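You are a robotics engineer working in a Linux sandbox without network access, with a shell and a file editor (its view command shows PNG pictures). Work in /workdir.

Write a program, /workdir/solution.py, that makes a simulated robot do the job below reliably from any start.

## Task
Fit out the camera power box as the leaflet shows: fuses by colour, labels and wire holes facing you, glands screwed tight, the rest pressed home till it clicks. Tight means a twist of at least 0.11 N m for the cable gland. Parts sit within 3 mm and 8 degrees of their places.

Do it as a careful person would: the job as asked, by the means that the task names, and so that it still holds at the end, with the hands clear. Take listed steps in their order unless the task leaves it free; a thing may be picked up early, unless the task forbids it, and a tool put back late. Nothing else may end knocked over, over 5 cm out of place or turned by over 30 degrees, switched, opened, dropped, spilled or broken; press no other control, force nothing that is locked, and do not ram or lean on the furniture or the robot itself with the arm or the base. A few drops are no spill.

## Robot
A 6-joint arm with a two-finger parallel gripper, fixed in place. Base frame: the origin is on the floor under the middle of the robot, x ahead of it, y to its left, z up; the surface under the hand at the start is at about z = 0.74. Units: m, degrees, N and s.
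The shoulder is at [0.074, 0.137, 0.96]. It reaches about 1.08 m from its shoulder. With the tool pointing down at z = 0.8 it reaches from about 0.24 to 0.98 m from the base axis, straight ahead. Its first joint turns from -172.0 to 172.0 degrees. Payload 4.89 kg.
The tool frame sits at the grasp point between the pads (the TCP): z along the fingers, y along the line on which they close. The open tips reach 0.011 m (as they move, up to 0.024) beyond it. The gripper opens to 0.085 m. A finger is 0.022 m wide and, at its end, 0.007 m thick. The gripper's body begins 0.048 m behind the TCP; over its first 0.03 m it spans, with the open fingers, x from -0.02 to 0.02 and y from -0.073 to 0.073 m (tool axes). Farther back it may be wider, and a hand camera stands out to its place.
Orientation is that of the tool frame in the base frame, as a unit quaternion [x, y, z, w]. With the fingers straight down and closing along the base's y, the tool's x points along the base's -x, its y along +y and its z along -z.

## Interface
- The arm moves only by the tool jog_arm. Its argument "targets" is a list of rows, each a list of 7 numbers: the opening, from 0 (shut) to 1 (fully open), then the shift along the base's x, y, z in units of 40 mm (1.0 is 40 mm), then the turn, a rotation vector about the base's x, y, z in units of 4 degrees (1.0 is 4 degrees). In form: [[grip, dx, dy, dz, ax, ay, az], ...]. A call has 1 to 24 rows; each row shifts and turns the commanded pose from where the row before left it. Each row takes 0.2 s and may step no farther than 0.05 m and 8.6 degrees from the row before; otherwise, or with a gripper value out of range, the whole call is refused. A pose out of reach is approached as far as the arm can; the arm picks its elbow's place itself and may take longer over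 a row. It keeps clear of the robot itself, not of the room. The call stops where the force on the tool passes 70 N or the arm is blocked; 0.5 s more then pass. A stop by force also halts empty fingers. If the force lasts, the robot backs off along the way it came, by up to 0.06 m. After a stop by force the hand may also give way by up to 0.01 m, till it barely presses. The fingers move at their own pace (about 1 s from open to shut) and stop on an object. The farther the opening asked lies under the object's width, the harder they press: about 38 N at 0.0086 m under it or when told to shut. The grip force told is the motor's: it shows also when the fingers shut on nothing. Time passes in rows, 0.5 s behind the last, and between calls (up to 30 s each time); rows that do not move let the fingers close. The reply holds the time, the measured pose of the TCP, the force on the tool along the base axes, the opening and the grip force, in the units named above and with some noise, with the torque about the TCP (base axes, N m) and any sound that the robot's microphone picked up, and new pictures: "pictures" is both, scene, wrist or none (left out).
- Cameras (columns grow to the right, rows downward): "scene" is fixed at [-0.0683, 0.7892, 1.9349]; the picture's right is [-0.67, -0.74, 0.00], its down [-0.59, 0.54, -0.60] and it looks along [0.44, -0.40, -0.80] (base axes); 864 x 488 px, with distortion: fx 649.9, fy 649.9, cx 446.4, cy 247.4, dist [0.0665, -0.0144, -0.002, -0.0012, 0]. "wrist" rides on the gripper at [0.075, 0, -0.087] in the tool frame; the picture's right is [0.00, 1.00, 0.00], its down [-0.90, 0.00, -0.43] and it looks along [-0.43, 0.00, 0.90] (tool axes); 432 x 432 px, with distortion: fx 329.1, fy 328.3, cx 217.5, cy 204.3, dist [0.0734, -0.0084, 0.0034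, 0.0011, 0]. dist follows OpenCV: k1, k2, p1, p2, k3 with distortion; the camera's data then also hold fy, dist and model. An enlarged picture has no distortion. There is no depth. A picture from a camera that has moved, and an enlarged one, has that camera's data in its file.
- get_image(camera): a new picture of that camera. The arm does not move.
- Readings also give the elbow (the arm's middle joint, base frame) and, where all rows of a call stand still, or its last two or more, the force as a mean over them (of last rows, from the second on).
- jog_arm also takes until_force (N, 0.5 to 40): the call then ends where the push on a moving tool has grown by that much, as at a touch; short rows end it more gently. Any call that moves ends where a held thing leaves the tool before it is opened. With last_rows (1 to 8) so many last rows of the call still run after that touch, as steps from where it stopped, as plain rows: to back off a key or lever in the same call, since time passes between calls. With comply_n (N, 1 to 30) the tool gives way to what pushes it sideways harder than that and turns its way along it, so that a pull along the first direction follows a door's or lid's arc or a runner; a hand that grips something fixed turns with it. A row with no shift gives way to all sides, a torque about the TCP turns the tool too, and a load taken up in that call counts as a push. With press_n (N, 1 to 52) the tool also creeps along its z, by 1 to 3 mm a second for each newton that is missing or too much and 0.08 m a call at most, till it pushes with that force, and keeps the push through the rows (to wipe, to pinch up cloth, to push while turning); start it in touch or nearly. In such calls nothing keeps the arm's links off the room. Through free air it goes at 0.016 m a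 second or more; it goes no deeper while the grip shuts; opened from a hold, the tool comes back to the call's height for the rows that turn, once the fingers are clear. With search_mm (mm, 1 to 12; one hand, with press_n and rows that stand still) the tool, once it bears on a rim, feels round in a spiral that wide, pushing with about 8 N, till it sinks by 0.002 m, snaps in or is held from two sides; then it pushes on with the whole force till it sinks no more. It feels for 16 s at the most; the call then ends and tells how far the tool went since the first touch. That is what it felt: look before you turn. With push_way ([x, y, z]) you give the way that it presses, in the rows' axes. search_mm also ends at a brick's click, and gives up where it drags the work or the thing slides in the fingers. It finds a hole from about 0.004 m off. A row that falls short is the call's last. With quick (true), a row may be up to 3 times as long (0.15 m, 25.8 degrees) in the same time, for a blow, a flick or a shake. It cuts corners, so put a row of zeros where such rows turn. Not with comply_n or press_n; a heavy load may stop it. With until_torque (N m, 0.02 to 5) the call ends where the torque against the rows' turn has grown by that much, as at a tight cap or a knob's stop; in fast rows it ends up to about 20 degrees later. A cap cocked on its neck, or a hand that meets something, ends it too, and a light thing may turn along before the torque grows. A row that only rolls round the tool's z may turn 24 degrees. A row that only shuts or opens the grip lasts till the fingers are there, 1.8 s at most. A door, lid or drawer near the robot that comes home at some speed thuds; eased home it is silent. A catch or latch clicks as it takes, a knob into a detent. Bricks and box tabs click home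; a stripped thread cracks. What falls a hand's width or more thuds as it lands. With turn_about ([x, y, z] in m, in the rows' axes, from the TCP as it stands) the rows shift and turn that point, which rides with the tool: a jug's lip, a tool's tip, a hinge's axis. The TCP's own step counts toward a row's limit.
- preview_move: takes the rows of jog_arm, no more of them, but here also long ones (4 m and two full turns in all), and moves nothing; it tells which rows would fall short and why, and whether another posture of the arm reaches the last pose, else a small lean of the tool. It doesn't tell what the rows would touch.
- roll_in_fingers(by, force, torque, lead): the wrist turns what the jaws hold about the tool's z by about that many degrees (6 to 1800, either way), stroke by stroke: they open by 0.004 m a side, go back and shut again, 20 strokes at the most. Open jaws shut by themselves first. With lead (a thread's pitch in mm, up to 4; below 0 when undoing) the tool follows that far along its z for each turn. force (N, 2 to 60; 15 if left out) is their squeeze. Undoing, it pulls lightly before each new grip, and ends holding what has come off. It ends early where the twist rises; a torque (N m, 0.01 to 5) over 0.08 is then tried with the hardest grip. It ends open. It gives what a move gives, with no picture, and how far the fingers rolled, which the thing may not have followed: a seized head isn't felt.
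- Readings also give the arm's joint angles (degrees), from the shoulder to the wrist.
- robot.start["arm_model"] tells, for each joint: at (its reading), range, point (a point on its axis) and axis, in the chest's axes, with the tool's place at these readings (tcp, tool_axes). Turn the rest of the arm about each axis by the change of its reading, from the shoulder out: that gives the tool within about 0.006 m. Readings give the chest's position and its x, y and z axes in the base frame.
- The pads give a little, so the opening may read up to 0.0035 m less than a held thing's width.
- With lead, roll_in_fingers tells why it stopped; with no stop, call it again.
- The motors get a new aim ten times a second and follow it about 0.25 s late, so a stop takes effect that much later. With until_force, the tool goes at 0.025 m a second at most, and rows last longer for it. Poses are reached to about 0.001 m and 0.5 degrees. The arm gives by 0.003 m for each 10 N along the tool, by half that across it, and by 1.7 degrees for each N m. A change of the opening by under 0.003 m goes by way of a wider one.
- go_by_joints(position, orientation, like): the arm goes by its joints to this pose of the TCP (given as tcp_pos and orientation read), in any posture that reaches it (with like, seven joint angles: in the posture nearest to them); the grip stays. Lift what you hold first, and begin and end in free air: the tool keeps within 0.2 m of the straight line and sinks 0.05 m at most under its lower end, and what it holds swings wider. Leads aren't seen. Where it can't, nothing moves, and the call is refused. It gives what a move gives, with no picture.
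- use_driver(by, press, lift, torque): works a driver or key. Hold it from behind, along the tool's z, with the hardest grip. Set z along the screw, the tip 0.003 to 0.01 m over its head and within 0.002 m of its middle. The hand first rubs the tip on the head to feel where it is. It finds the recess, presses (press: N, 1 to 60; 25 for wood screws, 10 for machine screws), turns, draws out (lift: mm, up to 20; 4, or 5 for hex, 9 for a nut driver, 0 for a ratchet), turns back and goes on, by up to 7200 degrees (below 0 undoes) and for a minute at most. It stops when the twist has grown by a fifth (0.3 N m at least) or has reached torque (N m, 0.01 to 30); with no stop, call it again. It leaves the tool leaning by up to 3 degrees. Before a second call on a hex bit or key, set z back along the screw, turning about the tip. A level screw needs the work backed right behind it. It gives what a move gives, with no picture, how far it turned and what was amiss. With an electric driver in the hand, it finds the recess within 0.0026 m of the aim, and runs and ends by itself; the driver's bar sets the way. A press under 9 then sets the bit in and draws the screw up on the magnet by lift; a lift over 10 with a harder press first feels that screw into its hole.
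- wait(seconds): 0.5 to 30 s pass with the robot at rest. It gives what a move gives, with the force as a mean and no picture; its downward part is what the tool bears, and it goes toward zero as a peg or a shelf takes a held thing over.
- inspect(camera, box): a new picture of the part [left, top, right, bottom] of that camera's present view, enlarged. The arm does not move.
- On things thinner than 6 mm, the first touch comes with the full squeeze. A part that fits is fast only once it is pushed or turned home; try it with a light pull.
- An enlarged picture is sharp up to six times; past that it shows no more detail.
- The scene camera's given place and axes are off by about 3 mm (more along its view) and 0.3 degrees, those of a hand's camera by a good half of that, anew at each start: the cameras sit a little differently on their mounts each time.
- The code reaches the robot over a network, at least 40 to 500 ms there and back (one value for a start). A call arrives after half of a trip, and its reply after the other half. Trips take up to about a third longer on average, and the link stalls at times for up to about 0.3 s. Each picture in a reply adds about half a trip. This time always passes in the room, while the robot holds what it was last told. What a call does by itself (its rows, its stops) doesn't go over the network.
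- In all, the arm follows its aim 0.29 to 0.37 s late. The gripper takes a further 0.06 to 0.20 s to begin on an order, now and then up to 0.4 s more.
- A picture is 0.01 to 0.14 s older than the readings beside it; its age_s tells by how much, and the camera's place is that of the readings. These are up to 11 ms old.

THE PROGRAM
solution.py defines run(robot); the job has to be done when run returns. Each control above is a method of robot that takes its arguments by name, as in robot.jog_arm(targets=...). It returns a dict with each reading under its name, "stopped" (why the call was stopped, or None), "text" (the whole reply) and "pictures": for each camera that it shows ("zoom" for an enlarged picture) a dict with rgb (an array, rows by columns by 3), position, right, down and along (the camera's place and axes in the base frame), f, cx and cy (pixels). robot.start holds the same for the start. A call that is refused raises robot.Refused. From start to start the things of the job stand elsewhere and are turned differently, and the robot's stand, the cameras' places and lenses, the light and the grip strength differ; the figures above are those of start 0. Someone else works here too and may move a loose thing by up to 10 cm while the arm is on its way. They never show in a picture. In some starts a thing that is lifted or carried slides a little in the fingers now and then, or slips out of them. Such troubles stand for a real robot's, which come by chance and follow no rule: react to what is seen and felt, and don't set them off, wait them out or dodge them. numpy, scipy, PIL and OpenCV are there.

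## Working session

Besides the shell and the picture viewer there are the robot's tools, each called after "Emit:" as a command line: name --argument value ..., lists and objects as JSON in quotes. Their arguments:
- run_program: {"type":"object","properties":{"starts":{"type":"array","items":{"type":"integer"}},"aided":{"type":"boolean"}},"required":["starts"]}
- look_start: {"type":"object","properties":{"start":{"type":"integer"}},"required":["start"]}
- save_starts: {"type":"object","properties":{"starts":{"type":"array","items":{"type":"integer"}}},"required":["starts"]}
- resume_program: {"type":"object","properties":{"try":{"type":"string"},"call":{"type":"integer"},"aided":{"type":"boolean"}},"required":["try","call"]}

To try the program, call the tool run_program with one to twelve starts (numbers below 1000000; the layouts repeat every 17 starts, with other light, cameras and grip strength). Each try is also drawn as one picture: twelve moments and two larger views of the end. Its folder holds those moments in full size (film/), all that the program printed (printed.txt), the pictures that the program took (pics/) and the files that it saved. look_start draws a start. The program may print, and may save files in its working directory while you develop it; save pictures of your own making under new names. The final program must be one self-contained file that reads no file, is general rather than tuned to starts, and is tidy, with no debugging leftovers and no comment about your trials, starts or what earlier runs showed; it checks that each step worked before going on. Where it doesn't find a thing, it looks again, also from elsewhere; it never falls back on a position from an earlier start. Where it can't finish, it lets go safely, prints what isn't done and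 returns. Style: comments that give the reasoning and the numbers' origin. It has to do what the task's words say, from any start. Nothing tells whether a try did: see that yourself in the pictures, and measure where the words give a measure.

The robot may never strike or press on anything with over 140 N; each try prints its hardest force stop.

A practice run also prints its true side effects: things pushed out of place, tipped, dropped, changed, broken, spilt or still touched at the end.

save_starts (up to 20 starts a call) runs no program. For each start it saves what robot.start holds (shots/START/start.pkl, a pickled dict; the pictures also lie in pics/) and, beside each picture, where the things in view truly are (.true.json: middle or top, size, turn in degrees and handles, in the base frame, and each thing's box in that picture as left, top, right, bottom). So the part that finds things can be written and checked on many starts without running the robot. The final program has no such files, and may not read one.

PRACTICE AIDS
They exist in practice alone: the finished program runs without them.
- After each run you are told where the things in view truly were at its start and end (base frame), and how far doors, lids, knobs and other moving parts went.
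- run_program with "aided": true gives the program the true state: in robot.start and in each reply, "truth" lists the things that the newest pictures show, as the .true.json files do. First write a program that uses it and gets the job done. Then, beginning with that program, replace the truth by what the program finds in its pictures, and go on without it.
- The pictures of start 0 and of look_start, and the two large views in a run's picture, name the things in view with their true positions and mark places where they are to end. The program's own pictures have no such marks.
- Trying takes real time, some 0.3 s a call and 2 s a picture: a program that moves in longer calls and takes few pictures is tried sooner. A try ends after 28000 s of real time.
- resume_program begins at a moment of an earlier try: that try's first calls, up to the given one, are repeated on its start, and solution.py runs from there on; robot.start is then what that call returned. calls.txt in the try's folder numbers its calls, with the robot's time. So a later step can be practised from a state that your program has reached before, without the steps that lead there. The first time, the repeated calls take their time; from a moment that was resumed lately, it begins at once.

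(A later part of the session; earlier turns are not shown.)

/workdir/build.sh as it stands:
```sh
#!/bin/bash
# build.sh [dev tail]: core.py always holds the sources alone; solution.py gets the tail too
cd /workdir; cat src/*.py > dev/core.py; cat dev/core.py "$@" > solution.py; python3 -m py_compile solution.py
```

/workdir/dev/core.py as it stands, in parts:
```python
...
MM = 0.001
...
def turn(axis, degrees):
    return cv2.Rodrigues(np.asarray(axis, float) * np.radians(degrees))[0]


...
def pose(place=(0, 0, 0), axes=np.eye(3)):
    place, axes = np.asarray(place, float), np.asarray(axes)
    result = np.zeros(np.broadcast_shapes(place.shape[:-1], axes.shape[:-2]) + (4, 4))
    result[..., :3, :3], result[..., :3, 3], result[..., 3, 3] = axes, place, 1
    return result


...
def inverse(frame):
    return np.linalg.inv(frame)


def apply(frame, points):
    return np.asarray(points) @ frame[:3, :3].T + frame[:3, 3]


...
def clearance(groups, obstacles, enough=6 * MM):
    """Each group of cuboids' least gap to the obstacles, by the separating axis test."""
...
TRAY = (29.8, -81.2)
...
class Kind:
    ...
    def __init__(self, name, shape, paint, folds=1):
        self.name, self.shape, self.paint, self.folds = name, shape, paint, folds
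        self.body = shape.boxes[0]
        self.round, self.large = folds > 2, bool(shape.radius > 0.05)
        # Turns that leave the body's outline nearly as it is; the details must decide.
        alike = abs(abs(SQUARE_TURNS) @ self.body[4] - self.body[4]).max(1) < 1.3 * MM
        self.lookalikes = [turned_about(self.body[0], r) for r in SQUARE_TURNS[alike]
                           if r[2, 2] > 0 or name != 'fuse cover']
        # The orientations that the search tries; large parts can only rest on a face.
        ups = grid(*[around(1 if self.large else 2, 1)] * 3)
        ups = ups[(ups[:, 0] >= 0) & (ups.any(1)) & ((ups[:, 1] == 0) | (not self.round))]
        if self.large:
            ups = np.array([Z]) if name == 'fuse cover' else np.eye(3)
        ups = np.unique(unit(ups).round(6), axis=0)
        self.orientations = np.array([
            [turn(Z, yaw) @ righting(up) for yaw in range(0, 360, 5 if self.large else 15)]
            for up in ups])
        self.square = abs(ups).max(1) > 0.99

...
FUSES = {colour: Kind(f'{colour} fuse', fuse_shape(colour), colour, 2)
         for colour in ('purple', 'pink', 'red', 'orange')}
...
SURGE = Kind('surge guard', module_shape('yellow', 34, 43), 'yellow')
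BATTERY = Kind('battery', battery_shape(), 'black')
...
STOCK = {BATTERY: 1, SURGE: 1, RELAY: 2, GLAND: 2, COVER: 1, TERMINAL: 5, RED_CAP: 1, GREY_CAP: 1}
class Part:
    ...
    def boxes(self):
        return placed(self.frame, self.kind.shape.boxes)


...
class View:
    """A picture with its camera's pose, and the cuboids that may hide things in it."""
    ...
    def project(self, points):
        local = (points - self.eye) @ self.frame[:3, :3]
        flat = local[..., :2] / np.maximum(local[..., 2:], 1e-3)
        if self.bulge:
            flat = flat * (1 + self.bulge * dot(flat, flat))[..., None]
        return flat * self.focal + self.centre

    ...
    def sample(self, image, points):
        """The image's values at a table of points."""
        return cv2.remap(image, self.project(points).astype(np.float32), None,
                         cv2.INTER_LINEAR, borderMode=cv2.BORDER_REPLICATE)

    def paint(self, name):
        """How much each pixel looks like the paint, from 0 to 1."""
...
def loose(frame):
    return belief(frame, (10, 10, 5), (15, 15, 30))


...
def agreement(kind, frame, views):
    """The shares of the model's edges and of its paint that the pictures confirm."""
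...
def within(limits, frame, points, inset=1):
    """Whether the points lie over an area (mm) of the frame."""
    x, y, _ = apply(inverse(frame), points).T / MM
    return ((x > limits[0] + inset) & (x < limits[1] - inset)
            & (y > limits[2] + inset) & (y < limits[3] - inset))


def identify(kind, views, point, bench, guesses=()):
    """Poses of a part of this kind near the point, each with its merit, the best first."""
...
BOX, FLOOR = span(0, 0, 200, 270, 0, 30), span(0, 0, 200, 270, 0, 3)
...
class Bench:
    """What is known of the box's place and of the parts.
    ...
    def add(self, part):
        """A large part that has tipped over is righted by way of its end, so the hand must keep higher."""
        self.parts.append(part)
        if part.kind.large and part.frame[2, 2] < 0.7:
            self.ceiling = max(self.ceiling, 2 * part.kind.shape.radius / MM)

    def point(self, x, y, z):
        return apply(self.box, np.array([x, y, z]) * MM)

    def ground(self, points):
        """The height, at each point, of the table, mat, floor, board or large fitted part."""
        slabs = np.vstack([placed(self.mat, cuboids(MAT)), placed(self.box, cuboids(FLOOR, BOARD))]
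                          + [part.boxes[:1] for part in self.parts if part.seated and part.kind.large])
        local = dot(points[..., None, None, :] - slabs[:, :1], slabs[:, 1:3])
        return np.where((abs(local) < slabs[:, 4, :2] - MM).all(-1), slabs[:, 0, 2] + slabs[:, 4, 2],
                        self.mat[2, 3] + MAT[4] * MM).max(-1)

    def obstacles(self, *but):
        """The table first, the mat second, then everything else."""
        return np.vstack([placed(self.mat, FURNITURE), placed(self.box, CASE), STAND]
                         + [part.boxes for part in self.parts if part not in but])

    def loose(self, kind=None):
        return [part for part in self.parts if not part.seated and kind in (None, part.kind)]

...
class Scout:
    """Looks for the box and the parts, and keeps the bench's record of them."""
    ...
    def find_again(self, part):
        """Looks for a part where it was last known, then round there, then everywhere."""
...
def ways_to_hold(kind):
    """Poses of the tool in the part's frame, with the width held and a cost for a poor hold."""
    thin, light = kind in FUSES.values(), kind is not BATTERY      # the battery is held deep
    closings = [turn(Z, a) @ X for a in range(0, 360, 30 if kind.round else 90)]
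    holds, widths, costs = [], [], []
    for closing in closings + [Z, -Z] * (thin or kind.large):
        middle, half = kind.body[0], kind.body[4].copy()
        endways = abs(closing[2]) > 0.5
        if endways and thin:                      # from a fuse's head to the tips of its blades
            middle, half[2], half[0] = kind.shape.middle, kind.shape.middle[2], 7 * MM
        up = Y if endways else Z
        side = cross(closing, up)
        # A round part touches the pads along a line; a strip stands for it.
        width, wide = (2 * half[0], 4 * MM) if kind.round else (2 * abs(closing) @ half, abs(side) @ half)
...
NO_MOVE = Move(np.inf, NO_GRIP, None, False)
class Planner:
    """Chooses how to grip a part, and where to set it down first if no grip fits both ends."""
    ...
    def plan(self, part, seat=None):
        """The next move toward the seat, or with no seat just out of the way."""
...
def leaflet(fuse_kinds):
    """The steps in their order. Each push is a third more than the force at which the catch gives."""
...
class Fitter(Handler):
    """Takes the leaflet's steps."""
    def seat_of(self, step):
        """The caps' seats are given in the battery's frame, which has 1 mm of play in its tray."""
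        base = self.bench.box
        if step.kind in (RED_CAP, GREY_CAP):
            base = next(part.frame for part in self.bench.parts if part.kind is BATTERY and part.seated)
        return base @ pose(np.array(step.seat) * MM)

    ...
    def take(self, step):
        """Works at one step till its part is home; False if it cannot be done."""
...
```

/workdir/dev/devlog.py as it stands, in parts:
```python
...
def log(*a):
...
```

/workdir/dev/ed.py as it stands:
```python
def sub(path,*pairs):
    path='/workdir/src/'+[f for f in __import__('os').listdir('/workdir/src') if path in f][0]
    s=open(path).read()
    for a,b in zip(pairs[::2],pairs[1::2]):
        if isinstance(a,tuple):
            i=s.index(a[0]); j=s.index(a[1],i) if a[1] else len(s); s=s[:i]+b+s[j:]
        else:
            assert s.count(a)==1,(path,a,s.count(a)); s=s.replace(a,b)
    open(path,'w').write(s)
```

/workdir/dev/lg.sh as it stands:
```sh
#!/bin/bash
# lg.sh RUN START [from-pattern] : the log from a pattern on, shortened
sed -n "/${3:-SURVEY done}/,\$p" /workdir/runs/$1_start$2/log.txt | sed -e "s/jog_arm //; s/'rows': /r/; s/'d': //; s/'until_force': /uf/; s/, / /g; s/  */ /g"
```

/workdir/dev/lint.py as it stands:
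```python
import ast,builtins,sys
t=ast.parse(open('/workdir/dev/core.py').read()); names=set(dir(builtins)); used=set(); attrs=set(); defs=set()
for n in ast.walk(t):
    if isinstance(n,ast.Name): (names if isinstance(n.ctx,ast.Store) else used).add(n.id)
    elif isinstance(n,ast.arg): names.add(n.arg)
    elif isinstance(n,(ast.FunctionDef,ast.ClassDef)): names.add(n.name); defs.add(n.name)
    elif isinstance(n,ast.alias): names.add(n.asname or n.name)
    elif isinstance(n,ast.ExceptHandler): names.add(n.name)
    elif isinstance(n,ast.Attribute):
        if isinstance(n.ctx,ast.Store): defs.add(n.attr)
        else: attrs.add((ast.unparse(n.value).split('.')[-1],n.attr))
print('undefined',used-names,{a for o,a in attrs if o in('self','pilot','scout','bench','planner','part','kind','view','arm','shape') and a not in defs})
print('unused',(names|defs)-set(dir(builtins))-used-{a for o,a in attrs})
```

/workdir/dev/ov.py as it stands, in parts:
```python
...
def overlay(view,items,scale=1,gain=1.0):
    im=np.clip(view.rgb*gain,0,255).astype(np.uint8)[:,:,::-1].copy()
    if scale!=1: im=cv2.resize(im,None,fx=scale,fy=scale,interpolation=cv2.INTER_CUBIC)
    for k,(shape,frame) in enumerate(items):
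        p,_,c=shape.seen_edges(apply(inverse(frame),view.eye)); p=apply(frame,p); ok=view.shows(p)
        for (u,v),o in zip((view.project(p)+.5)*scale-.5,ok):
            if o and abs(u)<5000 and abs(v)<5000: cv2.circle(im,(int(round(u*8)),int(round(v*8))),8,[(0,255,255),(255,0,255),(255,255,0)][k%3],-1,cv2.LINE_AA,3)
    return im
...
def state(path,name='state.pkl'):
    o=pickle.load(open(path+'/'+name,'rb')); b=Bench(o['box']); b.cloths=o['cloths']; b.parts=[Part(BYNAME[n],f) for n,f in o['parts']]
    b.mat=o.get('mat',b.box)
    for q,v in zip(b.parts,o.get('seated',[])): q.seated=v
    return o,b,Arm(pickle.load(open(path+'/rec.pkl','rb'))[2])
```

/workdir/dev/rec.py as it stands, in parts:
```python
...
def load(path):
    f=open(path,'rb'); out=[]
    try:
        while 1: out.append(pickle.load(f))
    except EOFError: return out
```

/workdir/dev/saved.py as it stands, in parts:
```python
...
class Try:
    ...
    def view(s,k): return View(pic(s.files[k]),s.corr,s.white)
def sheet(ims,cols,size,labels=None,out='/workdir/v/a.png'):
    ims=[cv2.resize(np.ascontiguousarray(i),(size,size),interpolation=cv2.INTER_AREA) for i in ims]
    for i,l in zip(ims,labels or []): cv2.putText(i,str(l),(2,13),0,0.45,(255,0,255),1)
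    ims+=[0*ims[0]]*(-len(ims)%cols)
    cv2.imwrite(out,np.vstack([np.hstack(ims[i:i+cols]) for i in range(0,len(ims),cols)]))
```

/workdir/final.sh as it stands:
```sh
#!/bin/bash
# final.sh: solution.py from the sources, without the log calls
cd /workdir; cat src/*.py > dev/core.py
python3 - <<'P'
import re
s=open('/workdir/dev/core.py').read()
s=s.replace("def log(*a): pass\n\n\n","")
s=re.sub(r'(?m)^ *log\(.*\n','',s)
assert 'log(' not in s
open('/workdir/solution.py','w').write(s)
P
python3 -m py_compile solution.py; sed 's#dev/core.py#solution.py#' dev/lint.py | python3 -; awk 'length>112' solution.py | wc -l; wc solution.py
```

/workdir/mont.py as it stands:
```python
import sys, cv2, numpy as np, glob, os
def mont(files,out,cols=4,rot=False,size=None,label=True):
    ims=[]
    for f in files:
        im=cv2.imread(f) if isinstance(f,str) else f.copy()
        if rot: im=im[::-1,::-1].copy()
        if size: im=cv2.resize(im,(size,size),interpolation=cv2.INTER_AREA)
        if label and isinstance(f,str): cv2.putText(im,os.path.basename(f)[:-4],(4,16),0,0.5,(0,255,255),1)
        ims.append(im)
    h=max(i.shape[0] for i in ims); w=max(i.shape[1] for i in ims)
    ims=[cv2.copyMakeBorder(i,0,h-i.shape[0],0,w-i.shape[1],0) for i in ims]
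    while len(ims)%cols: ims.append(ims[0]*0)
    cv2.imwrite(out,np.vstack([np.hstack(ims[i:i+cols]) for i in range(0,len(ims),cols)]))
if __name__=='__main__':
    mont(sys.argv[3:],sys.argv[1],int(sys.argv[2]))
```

View /workdir/v/a.png

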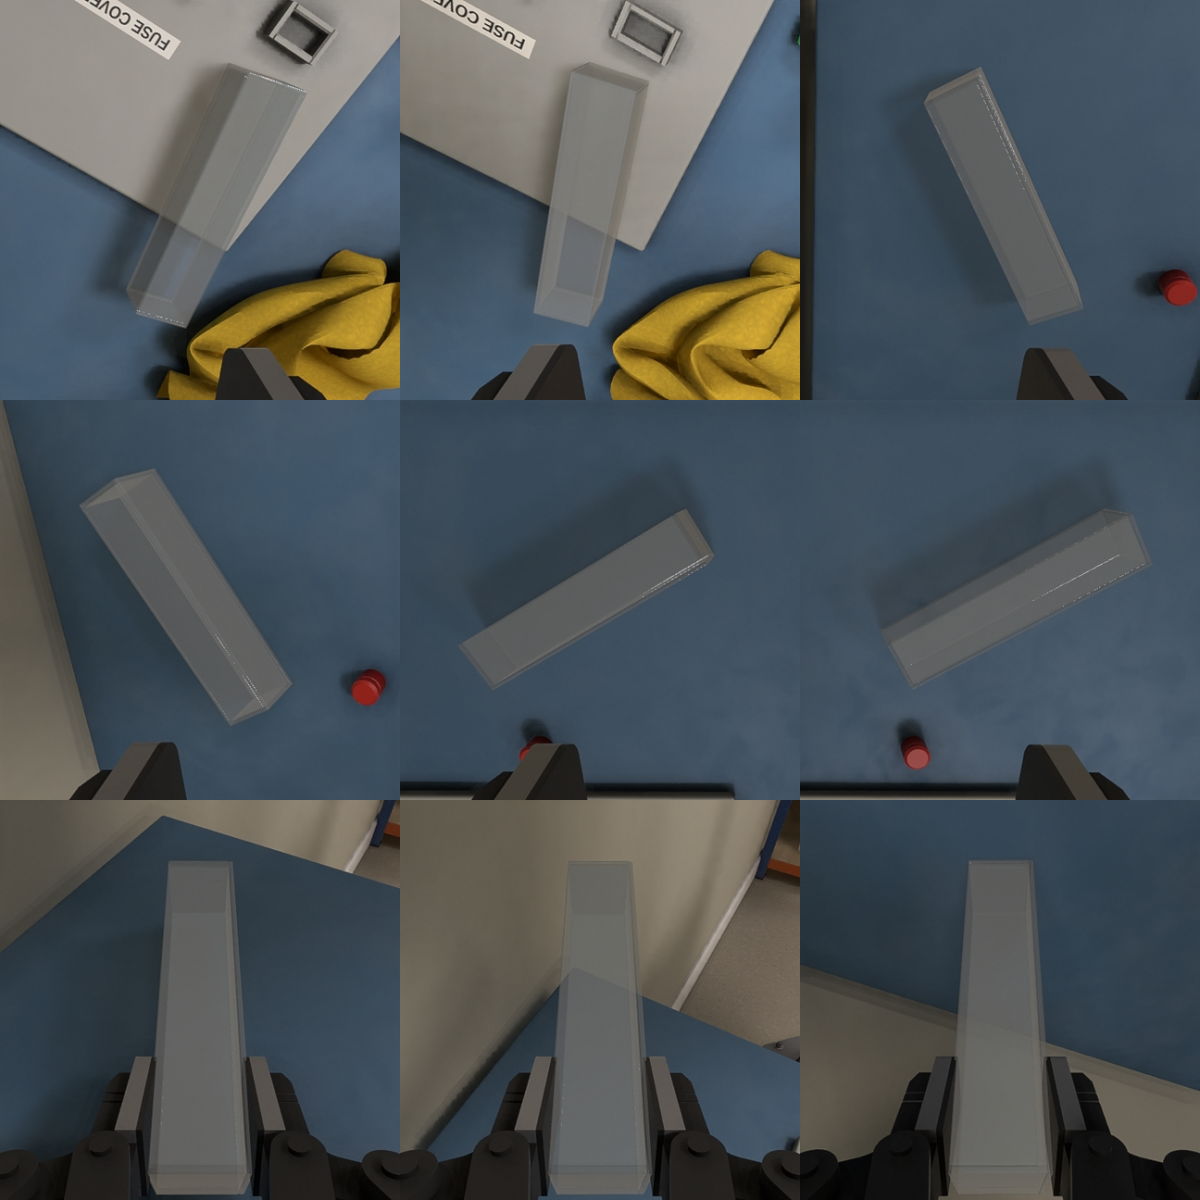

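```bash
cd /workdir/dev; export OMP_NUM_THREADS=1; python3 - <<'E'
from ed import sub
sub('60_',"(thin or kind.large):","(thin or kind is BATTERY):")
sub('25_',"bool(shape.radius > 0.05)","shape.radius > 0.05")
sub('45_','''A large part that has tipped over is righted by way of its end, so the hand must keep higher.''','''A battery that has tipped over is righted by way of its end, so the hand must keep higher.''',
"if part.kind.large and part.frame[2, 2] < 0.7:","if part.kind is BATTERY and part.frame[2, 2] < 0.7:",
"max(self.ceiling, 2 * part.kind.shape.radius / MM)","2 * BATTERY.shape.radius / MM")
E
cd ..; ./build.sh; cd dev; ./lg.sh 018 16 | grep "^measure\|^MOVE"; python3 - <<'E'
from saved import *
T=Try('018',19); ks=[k for k,c in enumerate(T.calls) if 186<c<=200]; vs=[T.view(k) for k in ks]
m,f=identify(BATTERY,vs,T.bench.point(-110,500,13),T.bench)[0]
for v in vs: print(agreement(BATTERY,f,[v]))
sheet([overlay(v,[(BATTERY.shape,f)]) for v in vs]+[np.uint8(np.dstack([v.paint('black')]*3)*255) for v in vs],6,220)
top=apply(f,BATTERY.body[0])+0.0215*Z
for v in vs: print([v.sample(np.float32(c),top[None,None])[0,0].round(2) for c in v.cache['hsv'][:3]])
E
```

```text
measure battery 2 0.86 0.0 [ -50.19 -460.17 40.31] 90
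measure battery 4 0.84 0.0 [ -50.2 -459.83 40.78] 90
measure battery 6 0.83 0.0 [ -50.17 -459.91 40.7 ] 90
measure battery 2 0.94 0.0 [ -50.3 -460.83 13.29] 90
measure battery 4 0.9 0.0 [ -50.2 -460.53 13.73] 90
measure battery 6 0.9 0.0 [ -50.12 -460.61 13.63] 90
MOVE battery False 24.0 25.0 65.0 [-4.69 28.98 26. ] #198
measure battery 2 0.89 0.0 [ -49.38 -479.94 40.53] 90
measure battery 4 0.87 0.0 [ -50.01 -479.98 40.44] 90
measure battery 6 0.86 0.0 [ -49.71 -479.9 40.44] 90
MOVE battery False 10.9 60.0 30.0 [ 7.59 -0. 63.14] #234
measure battery 2 0.94 0.08 [ -50.13 -460.03 21.59] 0
MOVE battery True 2.1 0.0 0.0 [ 0. 0. 44.92] #262
[0.61 0.32]
[0.88 0.87]
[0.91 0.47]
[0.75 0.34]
[0.89 0.88]
[0.87 0.85]
[np.float32(253.95), np.float32(0.05), np.float32(0.56)]
[np.float32(344.42), np.float32(0.03), np.float32(0.51)]
[np.float32(238.44), np.float32(0.05), np.float32(0.89)]
[np.float32(245.63), np.float32(0.05), np.float32(0.75)]
[np.float32(348.68), np.float32(0.02), np.float32(0.73)]
[np.float32(248.38), np.float32(0.03), np.float32(0.67)]
```

View /workdir/v/a.png

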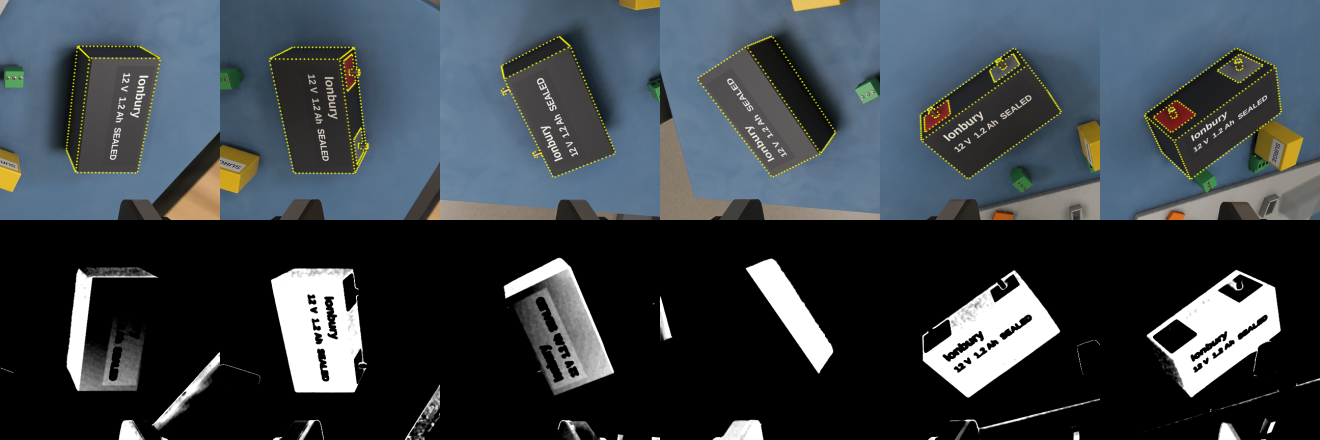

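```bash
cd /workdir/dev; export OMP_NUM_THREADS=1 OPENBLAS_NUM_THREADS=1; cat > batplan.py <<'E'
from ov import *
rng=np.random.default_rng(0)
for s in map(int,sys.argv[1:]):
    d=f'/workdir/runs/011_start{s}'
    for f in sorted(glob.glob(d+'/st/*.pkl'),key=lambda f:int(f.split('/')[-1][:-4])):
        o,bench,arm=state(d,'st/'+f.split('/')[-1])
        if not bench.loose(SURGE): break
    pl=Planner(arm,bench); part=bench.loose(BATTERY)[0]; seat=bench.box@pose(np.array([*TRAY,6])*MM); out=[]
    while len(out)<12:
        rest=pl.rest(BATTERY,Y*rng.choice([-1,1])); m=bench.point(rng.uniform(-170,170),rng.uniform(-450,100),0); m[2]=bench.ground(m)
        part.frame=pose(m,turn(Z,rng.uniform(0,360)))@rest.frame
        if clearance(part.boxes[None],bench.obstacles(part)[2:])[0]<=0 or within(BOX,bench.box,m): continue
        r=''
        for i in range(4):
            mv=pl.plan(part,seat)
            if mv is NO_MOVE: r+='X'+str((apply(inverse(bench.box),m)[:2]/MM).round()); break
            r+='F' if mv.final else 'u' if mv.target[2,2]>.7 else 'e' if abs(mv.target[2,0])>.7 else 's'; part.frame=mv.target
            if mv.final: break
        out.append(r)
    print(s,*out)
E
python3 batplan.py 16 17 18 19 20 21 22 23 24 25 26 27
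```

```text
16 euF euF euF euF euF euF euF euF euF euF euF euF
17 euF euF euF euF euF euF euF euF euF euF euF euF
18 euF euF euF euF euF euF euF euF euF euF euF euF
19 euF euF euF euF euF euF euF euF euF euF euF euF
20 euF euF euF euF euF euF euF euF euF euF euF euF
21 euF euF euF euF euF euF euF euF euF euF euF euF
22 euF euF euF euF euF euF euF euF euF euF euF euF
23 euF euF euF euF euF euF euF euF euF euF euF euF
24 euF euF euF euF euF euF euF euF euF euF euF euF
25 euF euF euF euF euF euF euF euF euF euF euF euF
26 euF euF euF euF euF euF euF euF euF euF euF euF
27 euF euF euF euF euF euF euF euF euF euF euF euF
```

```bash
cd /workdir; ls dev | tr '\n' ' '; cat runs/016_start7010/printed.txt | head -8; wc -l runs/016_start7010/calls.txt; ls runs/016_start7010; cd dev; python3 - <<'E'
from saved import *
T=Try('016',7010); p=np.array([0.682,0.073,0.769]); ks=[]
for k,f in enumerate(T.files):
    j=json.load(open(f[:-4]+'.json')); j['rgb']=np.zeros((432,432,3)); v=View(j,T.corr)
    if np.linalg.norm(v.project(np.array([0.845,-0.059,0.777]))-216)<80 and np.linalg.norm(v.eye-[0.845,-0.059,0.777])<0.25: ks.append(k)
k=ks[-1]; r=range(k,k+24)
sheet([np.uint8(T.view(i).rgb[:,:,::-1]) for i in r],8,150,[T.calls[i] for i in r])
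E
```

```text
__pycache__ allf.pkl ba.py bat.py batplan.py cal0.npy cal1.npy cal10.npy cal5.npy core.py ctx.sh devlog.py drop.py ed.py endpics.py fakepop.py fits0.pkl fits1.pkl g0.txt g1.txt grey.pkl greyeval.py greyfalse.py greyset.py greystat.py holds.py holds008.pkl holdstat.py inbox.py lg.sh lint.py m1.py ov.py ovs.py pics.py plans.py prev.py rec.py roughstat.py saved.py sb.py seat.py selfc.py slips.py snatch.py solution_run014.py solution_run016.py st.sh stuck.py t1.py t10.py t11.py t12.py t13.py t14.py t15.py t16.py t17.py t18.pkl t18.py t19.py t2.py t20.py t21.py t22.py t23.py t24.py t3.py t4.py t5.py t6.py t7.py t8.py t9.py tail_exp1.py tail_survey.py tipover.py x.py Looking again for the red fuse: the red fuse has slid and needs a new grip.
Looking again for the relay: the relay has slid and needs a new grip.
Looking again for the battery: the battery has slipped out of the fingers.
Not fitted: battery, red cap, grey cap
1311 runs/016_start7010/calls.txt
cal.pkl
calls.txt
film
film.png
pics
printed.txt
solution.py
```

View /workdir/v/a.png

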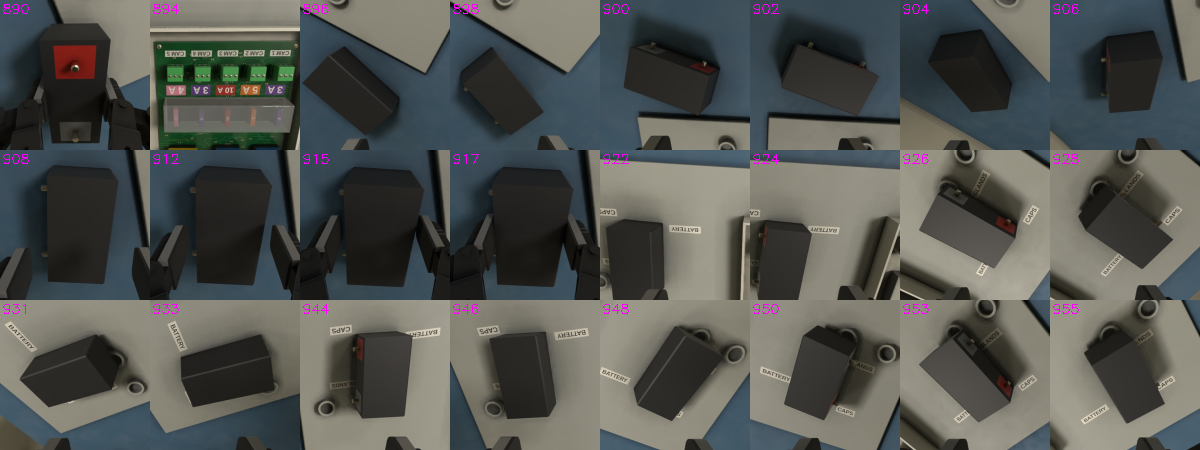

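Emit:
save_starts --starts '[7010]'

```text
shots/7010: start.pkl, pics/000_scene.true.json, pics/000_wrist.true.json
```

```bash
cd /workdir; sed -n '886,895p;914,923p' runs/016_start7010/calls.txt; cat dev/fakepop.py; cat > dev/res7010.py <<'E'


# dev: resumes with everything up to the battery fitted
def _run(robot):
    st=pickle.load(open('/workdir/shots/7010/start.pkl','rb')); robot.start={**st,**robot.start}
    corr,box,white=pickle.load(open('/workdir/runs/016_start7010/cal.pkl','rb'))
    o=pickle.load(open('/workdir/runs/018_start23/state.pkl','rb')); K={k.name:k for k in [*STOCK,*FUSES.values()]}
    def init(s,pilot):
        s.pilot=pilot; s.bench=pilot.bench=Bench(box); pilot.correction=corr; pilot.white=white
        s.fuse_kinds=[FUSES[c] for c in('pink','purple','red','orange','purple')]; s.stock={**STOCK,**Counter(s.fuse_kinds)}
    Scout.__init__=init
    f=Fitter(robot); steps=leaflet(f.scout.fuse_kinds)
    for s in steps[:-3]: p=Part(s.kind,f.seat_of(s)); p.seated=True; f.bench.parts.append(p)
    for n,fr in o['parts']:
        if n in('battery','red cap','grey cap'): f.bench.parts.append(Part(K[n],box@inverse(o['box'])@fr))
    log('SURVEY done',f)
    f.scout.find_again(f.bench.loose(BATTERY)[0])
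    print([f.take(s) for s in steps[-3:]])
E
./build.sh dev/devlog.py dev/res7010.py
```

```text
886 1631.0 s jog_arm
887 1632.4 s jog_arm
888 1632.6 s inspect
889 1634.2 s jog_arm
890 1634.3 s inspect
891 1637.6 s jog_arm
892 1638.9 s jog_arm
893 1642.7 s jog_arm
894 1642.9 s inspect
895 1646.1 s jog_arm
914 1678.1 s jog_arm
915 1678.3 s inspect
916 1679.9 s jog_arm
917 1680.0 s inspect
918 1682.8 s jog_arm
919 1686.5 s jog_arm
920 1687.7 s jog_arm
921 1689.9 s jog_arm
922 1690.0 s inspect
923 1692.4 s jog_arm

# dev: pretends that a pop was heard at some fitted parts, to try mend's moves
_fit=Fitter.fit; _n=[0]
def fit(self,part,seat,step):
    _fit(self,part,seat,step); _n[0]+=1
    if _n[0] in (5,11,15,19): log('FAKEPOP',part.kind.name); self.pilot.pops.append(part.middle+0.025*Z)
Fitter.fit=fit
```

Emit:
resume_program --try "016_start7010" --call 893

```text
start 7010: the program ran to its end; ended at 2051 s after 235 calls; force stops 0; side effects: none; picture: runs/020_start7010/film.png
truly, at the start (base frame, m): standby battery middle [0.845, -0.059, 0.777], turned 69.0 degrees; purple blade fuse middle [0.661, 0.544, 0.751], turned 117.0 degrees; green terminal block middle [0.56, 0.438, 0.751], turned 28.0 degrees; orange blade fuse middle [0.683, 0.672, 0.751], turned -99.0 degrees; green terminal block middle [0.557, 0.563, 0.751], turned 139.0 degrees; red blade fuse middle [0.603, 0.474, 0.751], turned 52.0 degrees; green terminal block middle [0.631, 0.382, 0.759], turned -116.0 degrees; purple blade fuse middle [0.627, 0.672, 0.751], turned -96.0 degrees; green terminal block middle [0.628, 0.509, 0.759], turned 165.0 degrees; pink blade fuse middle [0.581, 0.643, 0.743], turned 51.0 degrees; green terminal block middle [0.616, 0.645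, 0.759], turned 83.0 degrees; plug-in relay middle [0.779, 0.784, 0.756], turned 3.0 degrees; plug-in relay middle [0.574, 0.748, 0.756], turned 90.0 degrees; surge guard middle [0.77, 0.571, 0.769], turned 17.0 degrees; fuse cover middle [0.85, 0.59, 0.762], turned -90.0 degrees; red terminal cap middle [0.571, 0.248, 0.747], turned 22.0 degrees
truly, at the end (base frame, m): standby battery middle [0.785, 0.247, 0.784], turned -90.0 degrees; purple blade fuse middle [0.743, 0.355, 0.772], turned 90.0 degrees; green terminal block middle [0.696, 0.409, 0.77], turned -90.0 degrees; orange blade fuse middle [0.742, 0.409, 0.772], turned 90.0 degrees; green terminal block middle [0.696, 0.382, 0.77], turned -90.0 degrees; red blade fuse middle [0.743, 0.382, 0.773], turned 90.0 degrees; green terminal block middle [0.696, 0.328, 0.77], turned -90.0 degrees; purple blade fuse middle [0.743, 0.436, 0.772], turned 90.0 degrees; green terminal block middle [0.696, 0.436, 0.77], turned -90.0 degrees; pink blade fuse middle [0.742, 0.328, 0.772], turned 90.0 degrees; green terminal block middle [0.696, 0.355, 0.77], turned -90.0 degrees; plug-in relay middle [0.796, 0.388, 0.775], turned -90.0 degrees; plug-in relay middle [0.796, 0.434, 0.775], turned -90.0 degrees; surge guard middle [0.796, 0.335, 0.78], turned -91.0 degrees; fuse cover middle [0.742, 0.382, 0.771], turned -90.0 degrees; red terminal cap middle [0.818, 0.247, 0.814], turned 40.0 degrees
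Looking again for the battery: the part slipped out on the way.
Looking again for the grey cap: the grey cap has slid and needs a new grip.
[True, True, True]
```

```bash
cd /workdir/dev; ./lg.sh 020 7010 | grep "^measure\|^MOVE\|SETB\|SEATED\|^hold" | cut -c1-120; ./lg.sh 020 7010 | grep -B8 "SETBACK the part slipped" | cut -c1-330
```

```text
measure battery 2 0.94 0.0 [ 70.97 -443.09 13.79] 90
measure battery 4 0.9 0.0 [ 71.15 -443.29 13.42] 90
measure battery 6 0.9 0.0 [ 71.2 -443.28 13.52] 90
MOVE battery False 24.0 25.0 65.0 [-4.69 28.98 26. ] #13
hold battery #24 d [ 0.05 -0.41 -0.13] r [ 0.06 -0.39 0.32] [0.93]
SETBACK the part slipped out on the way #26
measure battery 2 0.95 0.0 [ 3.22 -422.06 13.45] 90
measure battery 4 0.92 0.0 [ 3.49 -422.21 13.15] 90
measure battery 6 0.91 0.0 [ 3.37 -422.31 13.18] 89
MOVE battery False 24.0 25.0 65.0 [-4.69 28.98 26. ] #52
hold battery #65 d [ 0.08 -0.38 -0.11] r [-0.38 0.17 0.26] [0.9]
hold battery #68 d [0. 0. 0.] r [0. 0. 0.] [0.92]
hold battery #71 d [0. 0. 0.] r [0. 0. 0.] [0.9]
measure battery 2 0.87 0.0 [ -89.28 -217.76 48.68] 90
measure battery 4 0.86 0.0 [ -88.93 -217.79 48.12] 90
measure battery 6 0.84 0.0 [ -88.95 -217.8 48.01] 90
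MOVE battery False 11.0 60.0 30.0 [ 7.59 -0. 63.14] #86
hold battery #103 d [-0.34 -0.18 0.16] r [-0.17 0.3 0.04] [0.93]
hold battery #106 d [0. 0. 0.] r [0. 0. 0.] [0.94]
hold battery #109 d [0. 0. 0.] r [0. 0. 0.] [0.93]
measure battery 2 0.95 0.09 [ -88.97 -220.61 29.76] 0
MOVE battery True 1.8 0.0 0.0 [ 0. 0. 44.92] #116
hold battery #134 d [ 0.09 -0.2 -0.11] r [-0.33 -0.11 0.03] [0.92]
hold battery #137 d [0. 0. 0.] r [0. 0. 0.] [0.93]
hold battery #139 d [0. 0. 0.] r [0. 0. 0.] [0.94]
hold battery #141 d [0. 0. 0.] r [0. 0. 0.] [0.88]
SEATED battery -81.2 [0.13 0.15 0.54] [-0.54 0.24 0.04] 0.91 0.95 0.104
MOVE red cap True 4.5 0.0 1.0 [ 0. 0. 27.65] #150
hold red cap #162 d [-0.18 -0.15 0.04] r [-0.28 -0.51 -0.08] [0.88]
hold red cap #165 d [0. 0. 0.] r [0. 0. 0.] [0.86]
hold red cap #167 d [0. 0. 0.] r [0. 0. 0.] [0.88]
hold red cap #169 d [0. 0. 0.] r [0. 0. 0.] [0.86]
SEATED red cap 0 [ 0.42 -0.13 0.02] [ 0.25 -0.17 0.01] 0.83 0.99 0.0
MOVE grey cap True 5.7 10.0 10.0 [ 0.35 -0. 28.56] #179
hold grey cap #193 d [-0.16 -0.15 0.08] r [-0.08 -0.5 -0.01] [0.92]
hold grey cap #196 d [ 7.58 -0.05 2.68] r [ 1.64 -2.16 0.99] [0.92]
SETBACK the grey cap has slid and needs a new grip #196
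measure grey cap 2 0.83 0.12 [ -8.96 -178.56 7.73] 1
MOVE grey cap True 4.5 0.0 1.0 [ 0. 0. 27.65] #208
hold grey cap #219 d [ 0.05 -0.15 0. ] r [-0.11 0.81 -0.17] [0.75]
hold grey cap #222 d [0. 0. 0.] r [0. 0. 0.] [0.81]
hold grey cap #224 d [0. 0. 0.] r [0. 0. 0.] [0.77]
hold grey cap #226 d [0. 0. 0.] r [0. 0. 0.] [0.79]
SEATED grey cap 0 [0.35 0.01 0.01] [ 0.18 -0.02 -0.2 ] 0.84 0.91 -0.0
 #19 t=1677.1 {r3 [-0.0 0.6 0.2]} p=[822.8 -109.3 809.1] F=[0.02 0.23 -0.12] w=62.4 g=0.1 
recheck battery #20 d [ 0.03 -0.28 -0.1 ] r [ 0.23 -0.02 -0.14] [0.93 0.98]
 #21 t=1679.5 {uf5.0 r6 [0.1 -0.4 -18.6]} p=[822.6 -109.7 790.4] F=[-0.06 0.27 0.01] w=62.4 g=0.0 
recheck battery #22 d [ 0. -0.04 0.22] r [-0.04 -0.05 0.05] [0.93 0.96]
 #23 t=1681.2 {r1 [0.0 0.0 0.0]} p=[822.6 -109.6 790.6] F=[-0.14 0.34 0.36] w=51.7 g=28.2 
hold battery #24 d [ 0.05 -0.41 -0.13] r [ 0.06 -0.39 0.32] [0.93]
 #25 t=1684.8 {r12 [0.1 0.3 135.2]} p=[823.5 -111.2 924.9] F=[-0.06 0.06 -5.28] w=51.7 g=28.4 
 #26 t=1688.1 {r23 [-131.2 208.9 2.9]} p=[749.2 15.4 957.7] F=[1.8 -1.0 -1.8] w=41.4 g=0.0 stopped in row 14: the held thing left the tool; the commanded pose is now the measured one ['heard: thud' 'stopped in row 14: the held thing left the tool; the commanded pose is now the measured one']
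SETBACK the part slipped out on the way #26
```

```bash
cd /workdir; ./final.sh; md5sum solution.py; cp solution.py dev/solution_run021.py
```

```text
undefined set() set()
unused {'run', '_'}
0
  2110  13223 105269 solution.py
39707f3aa09ca041561d5c6aaf2622ee  solution.py
```

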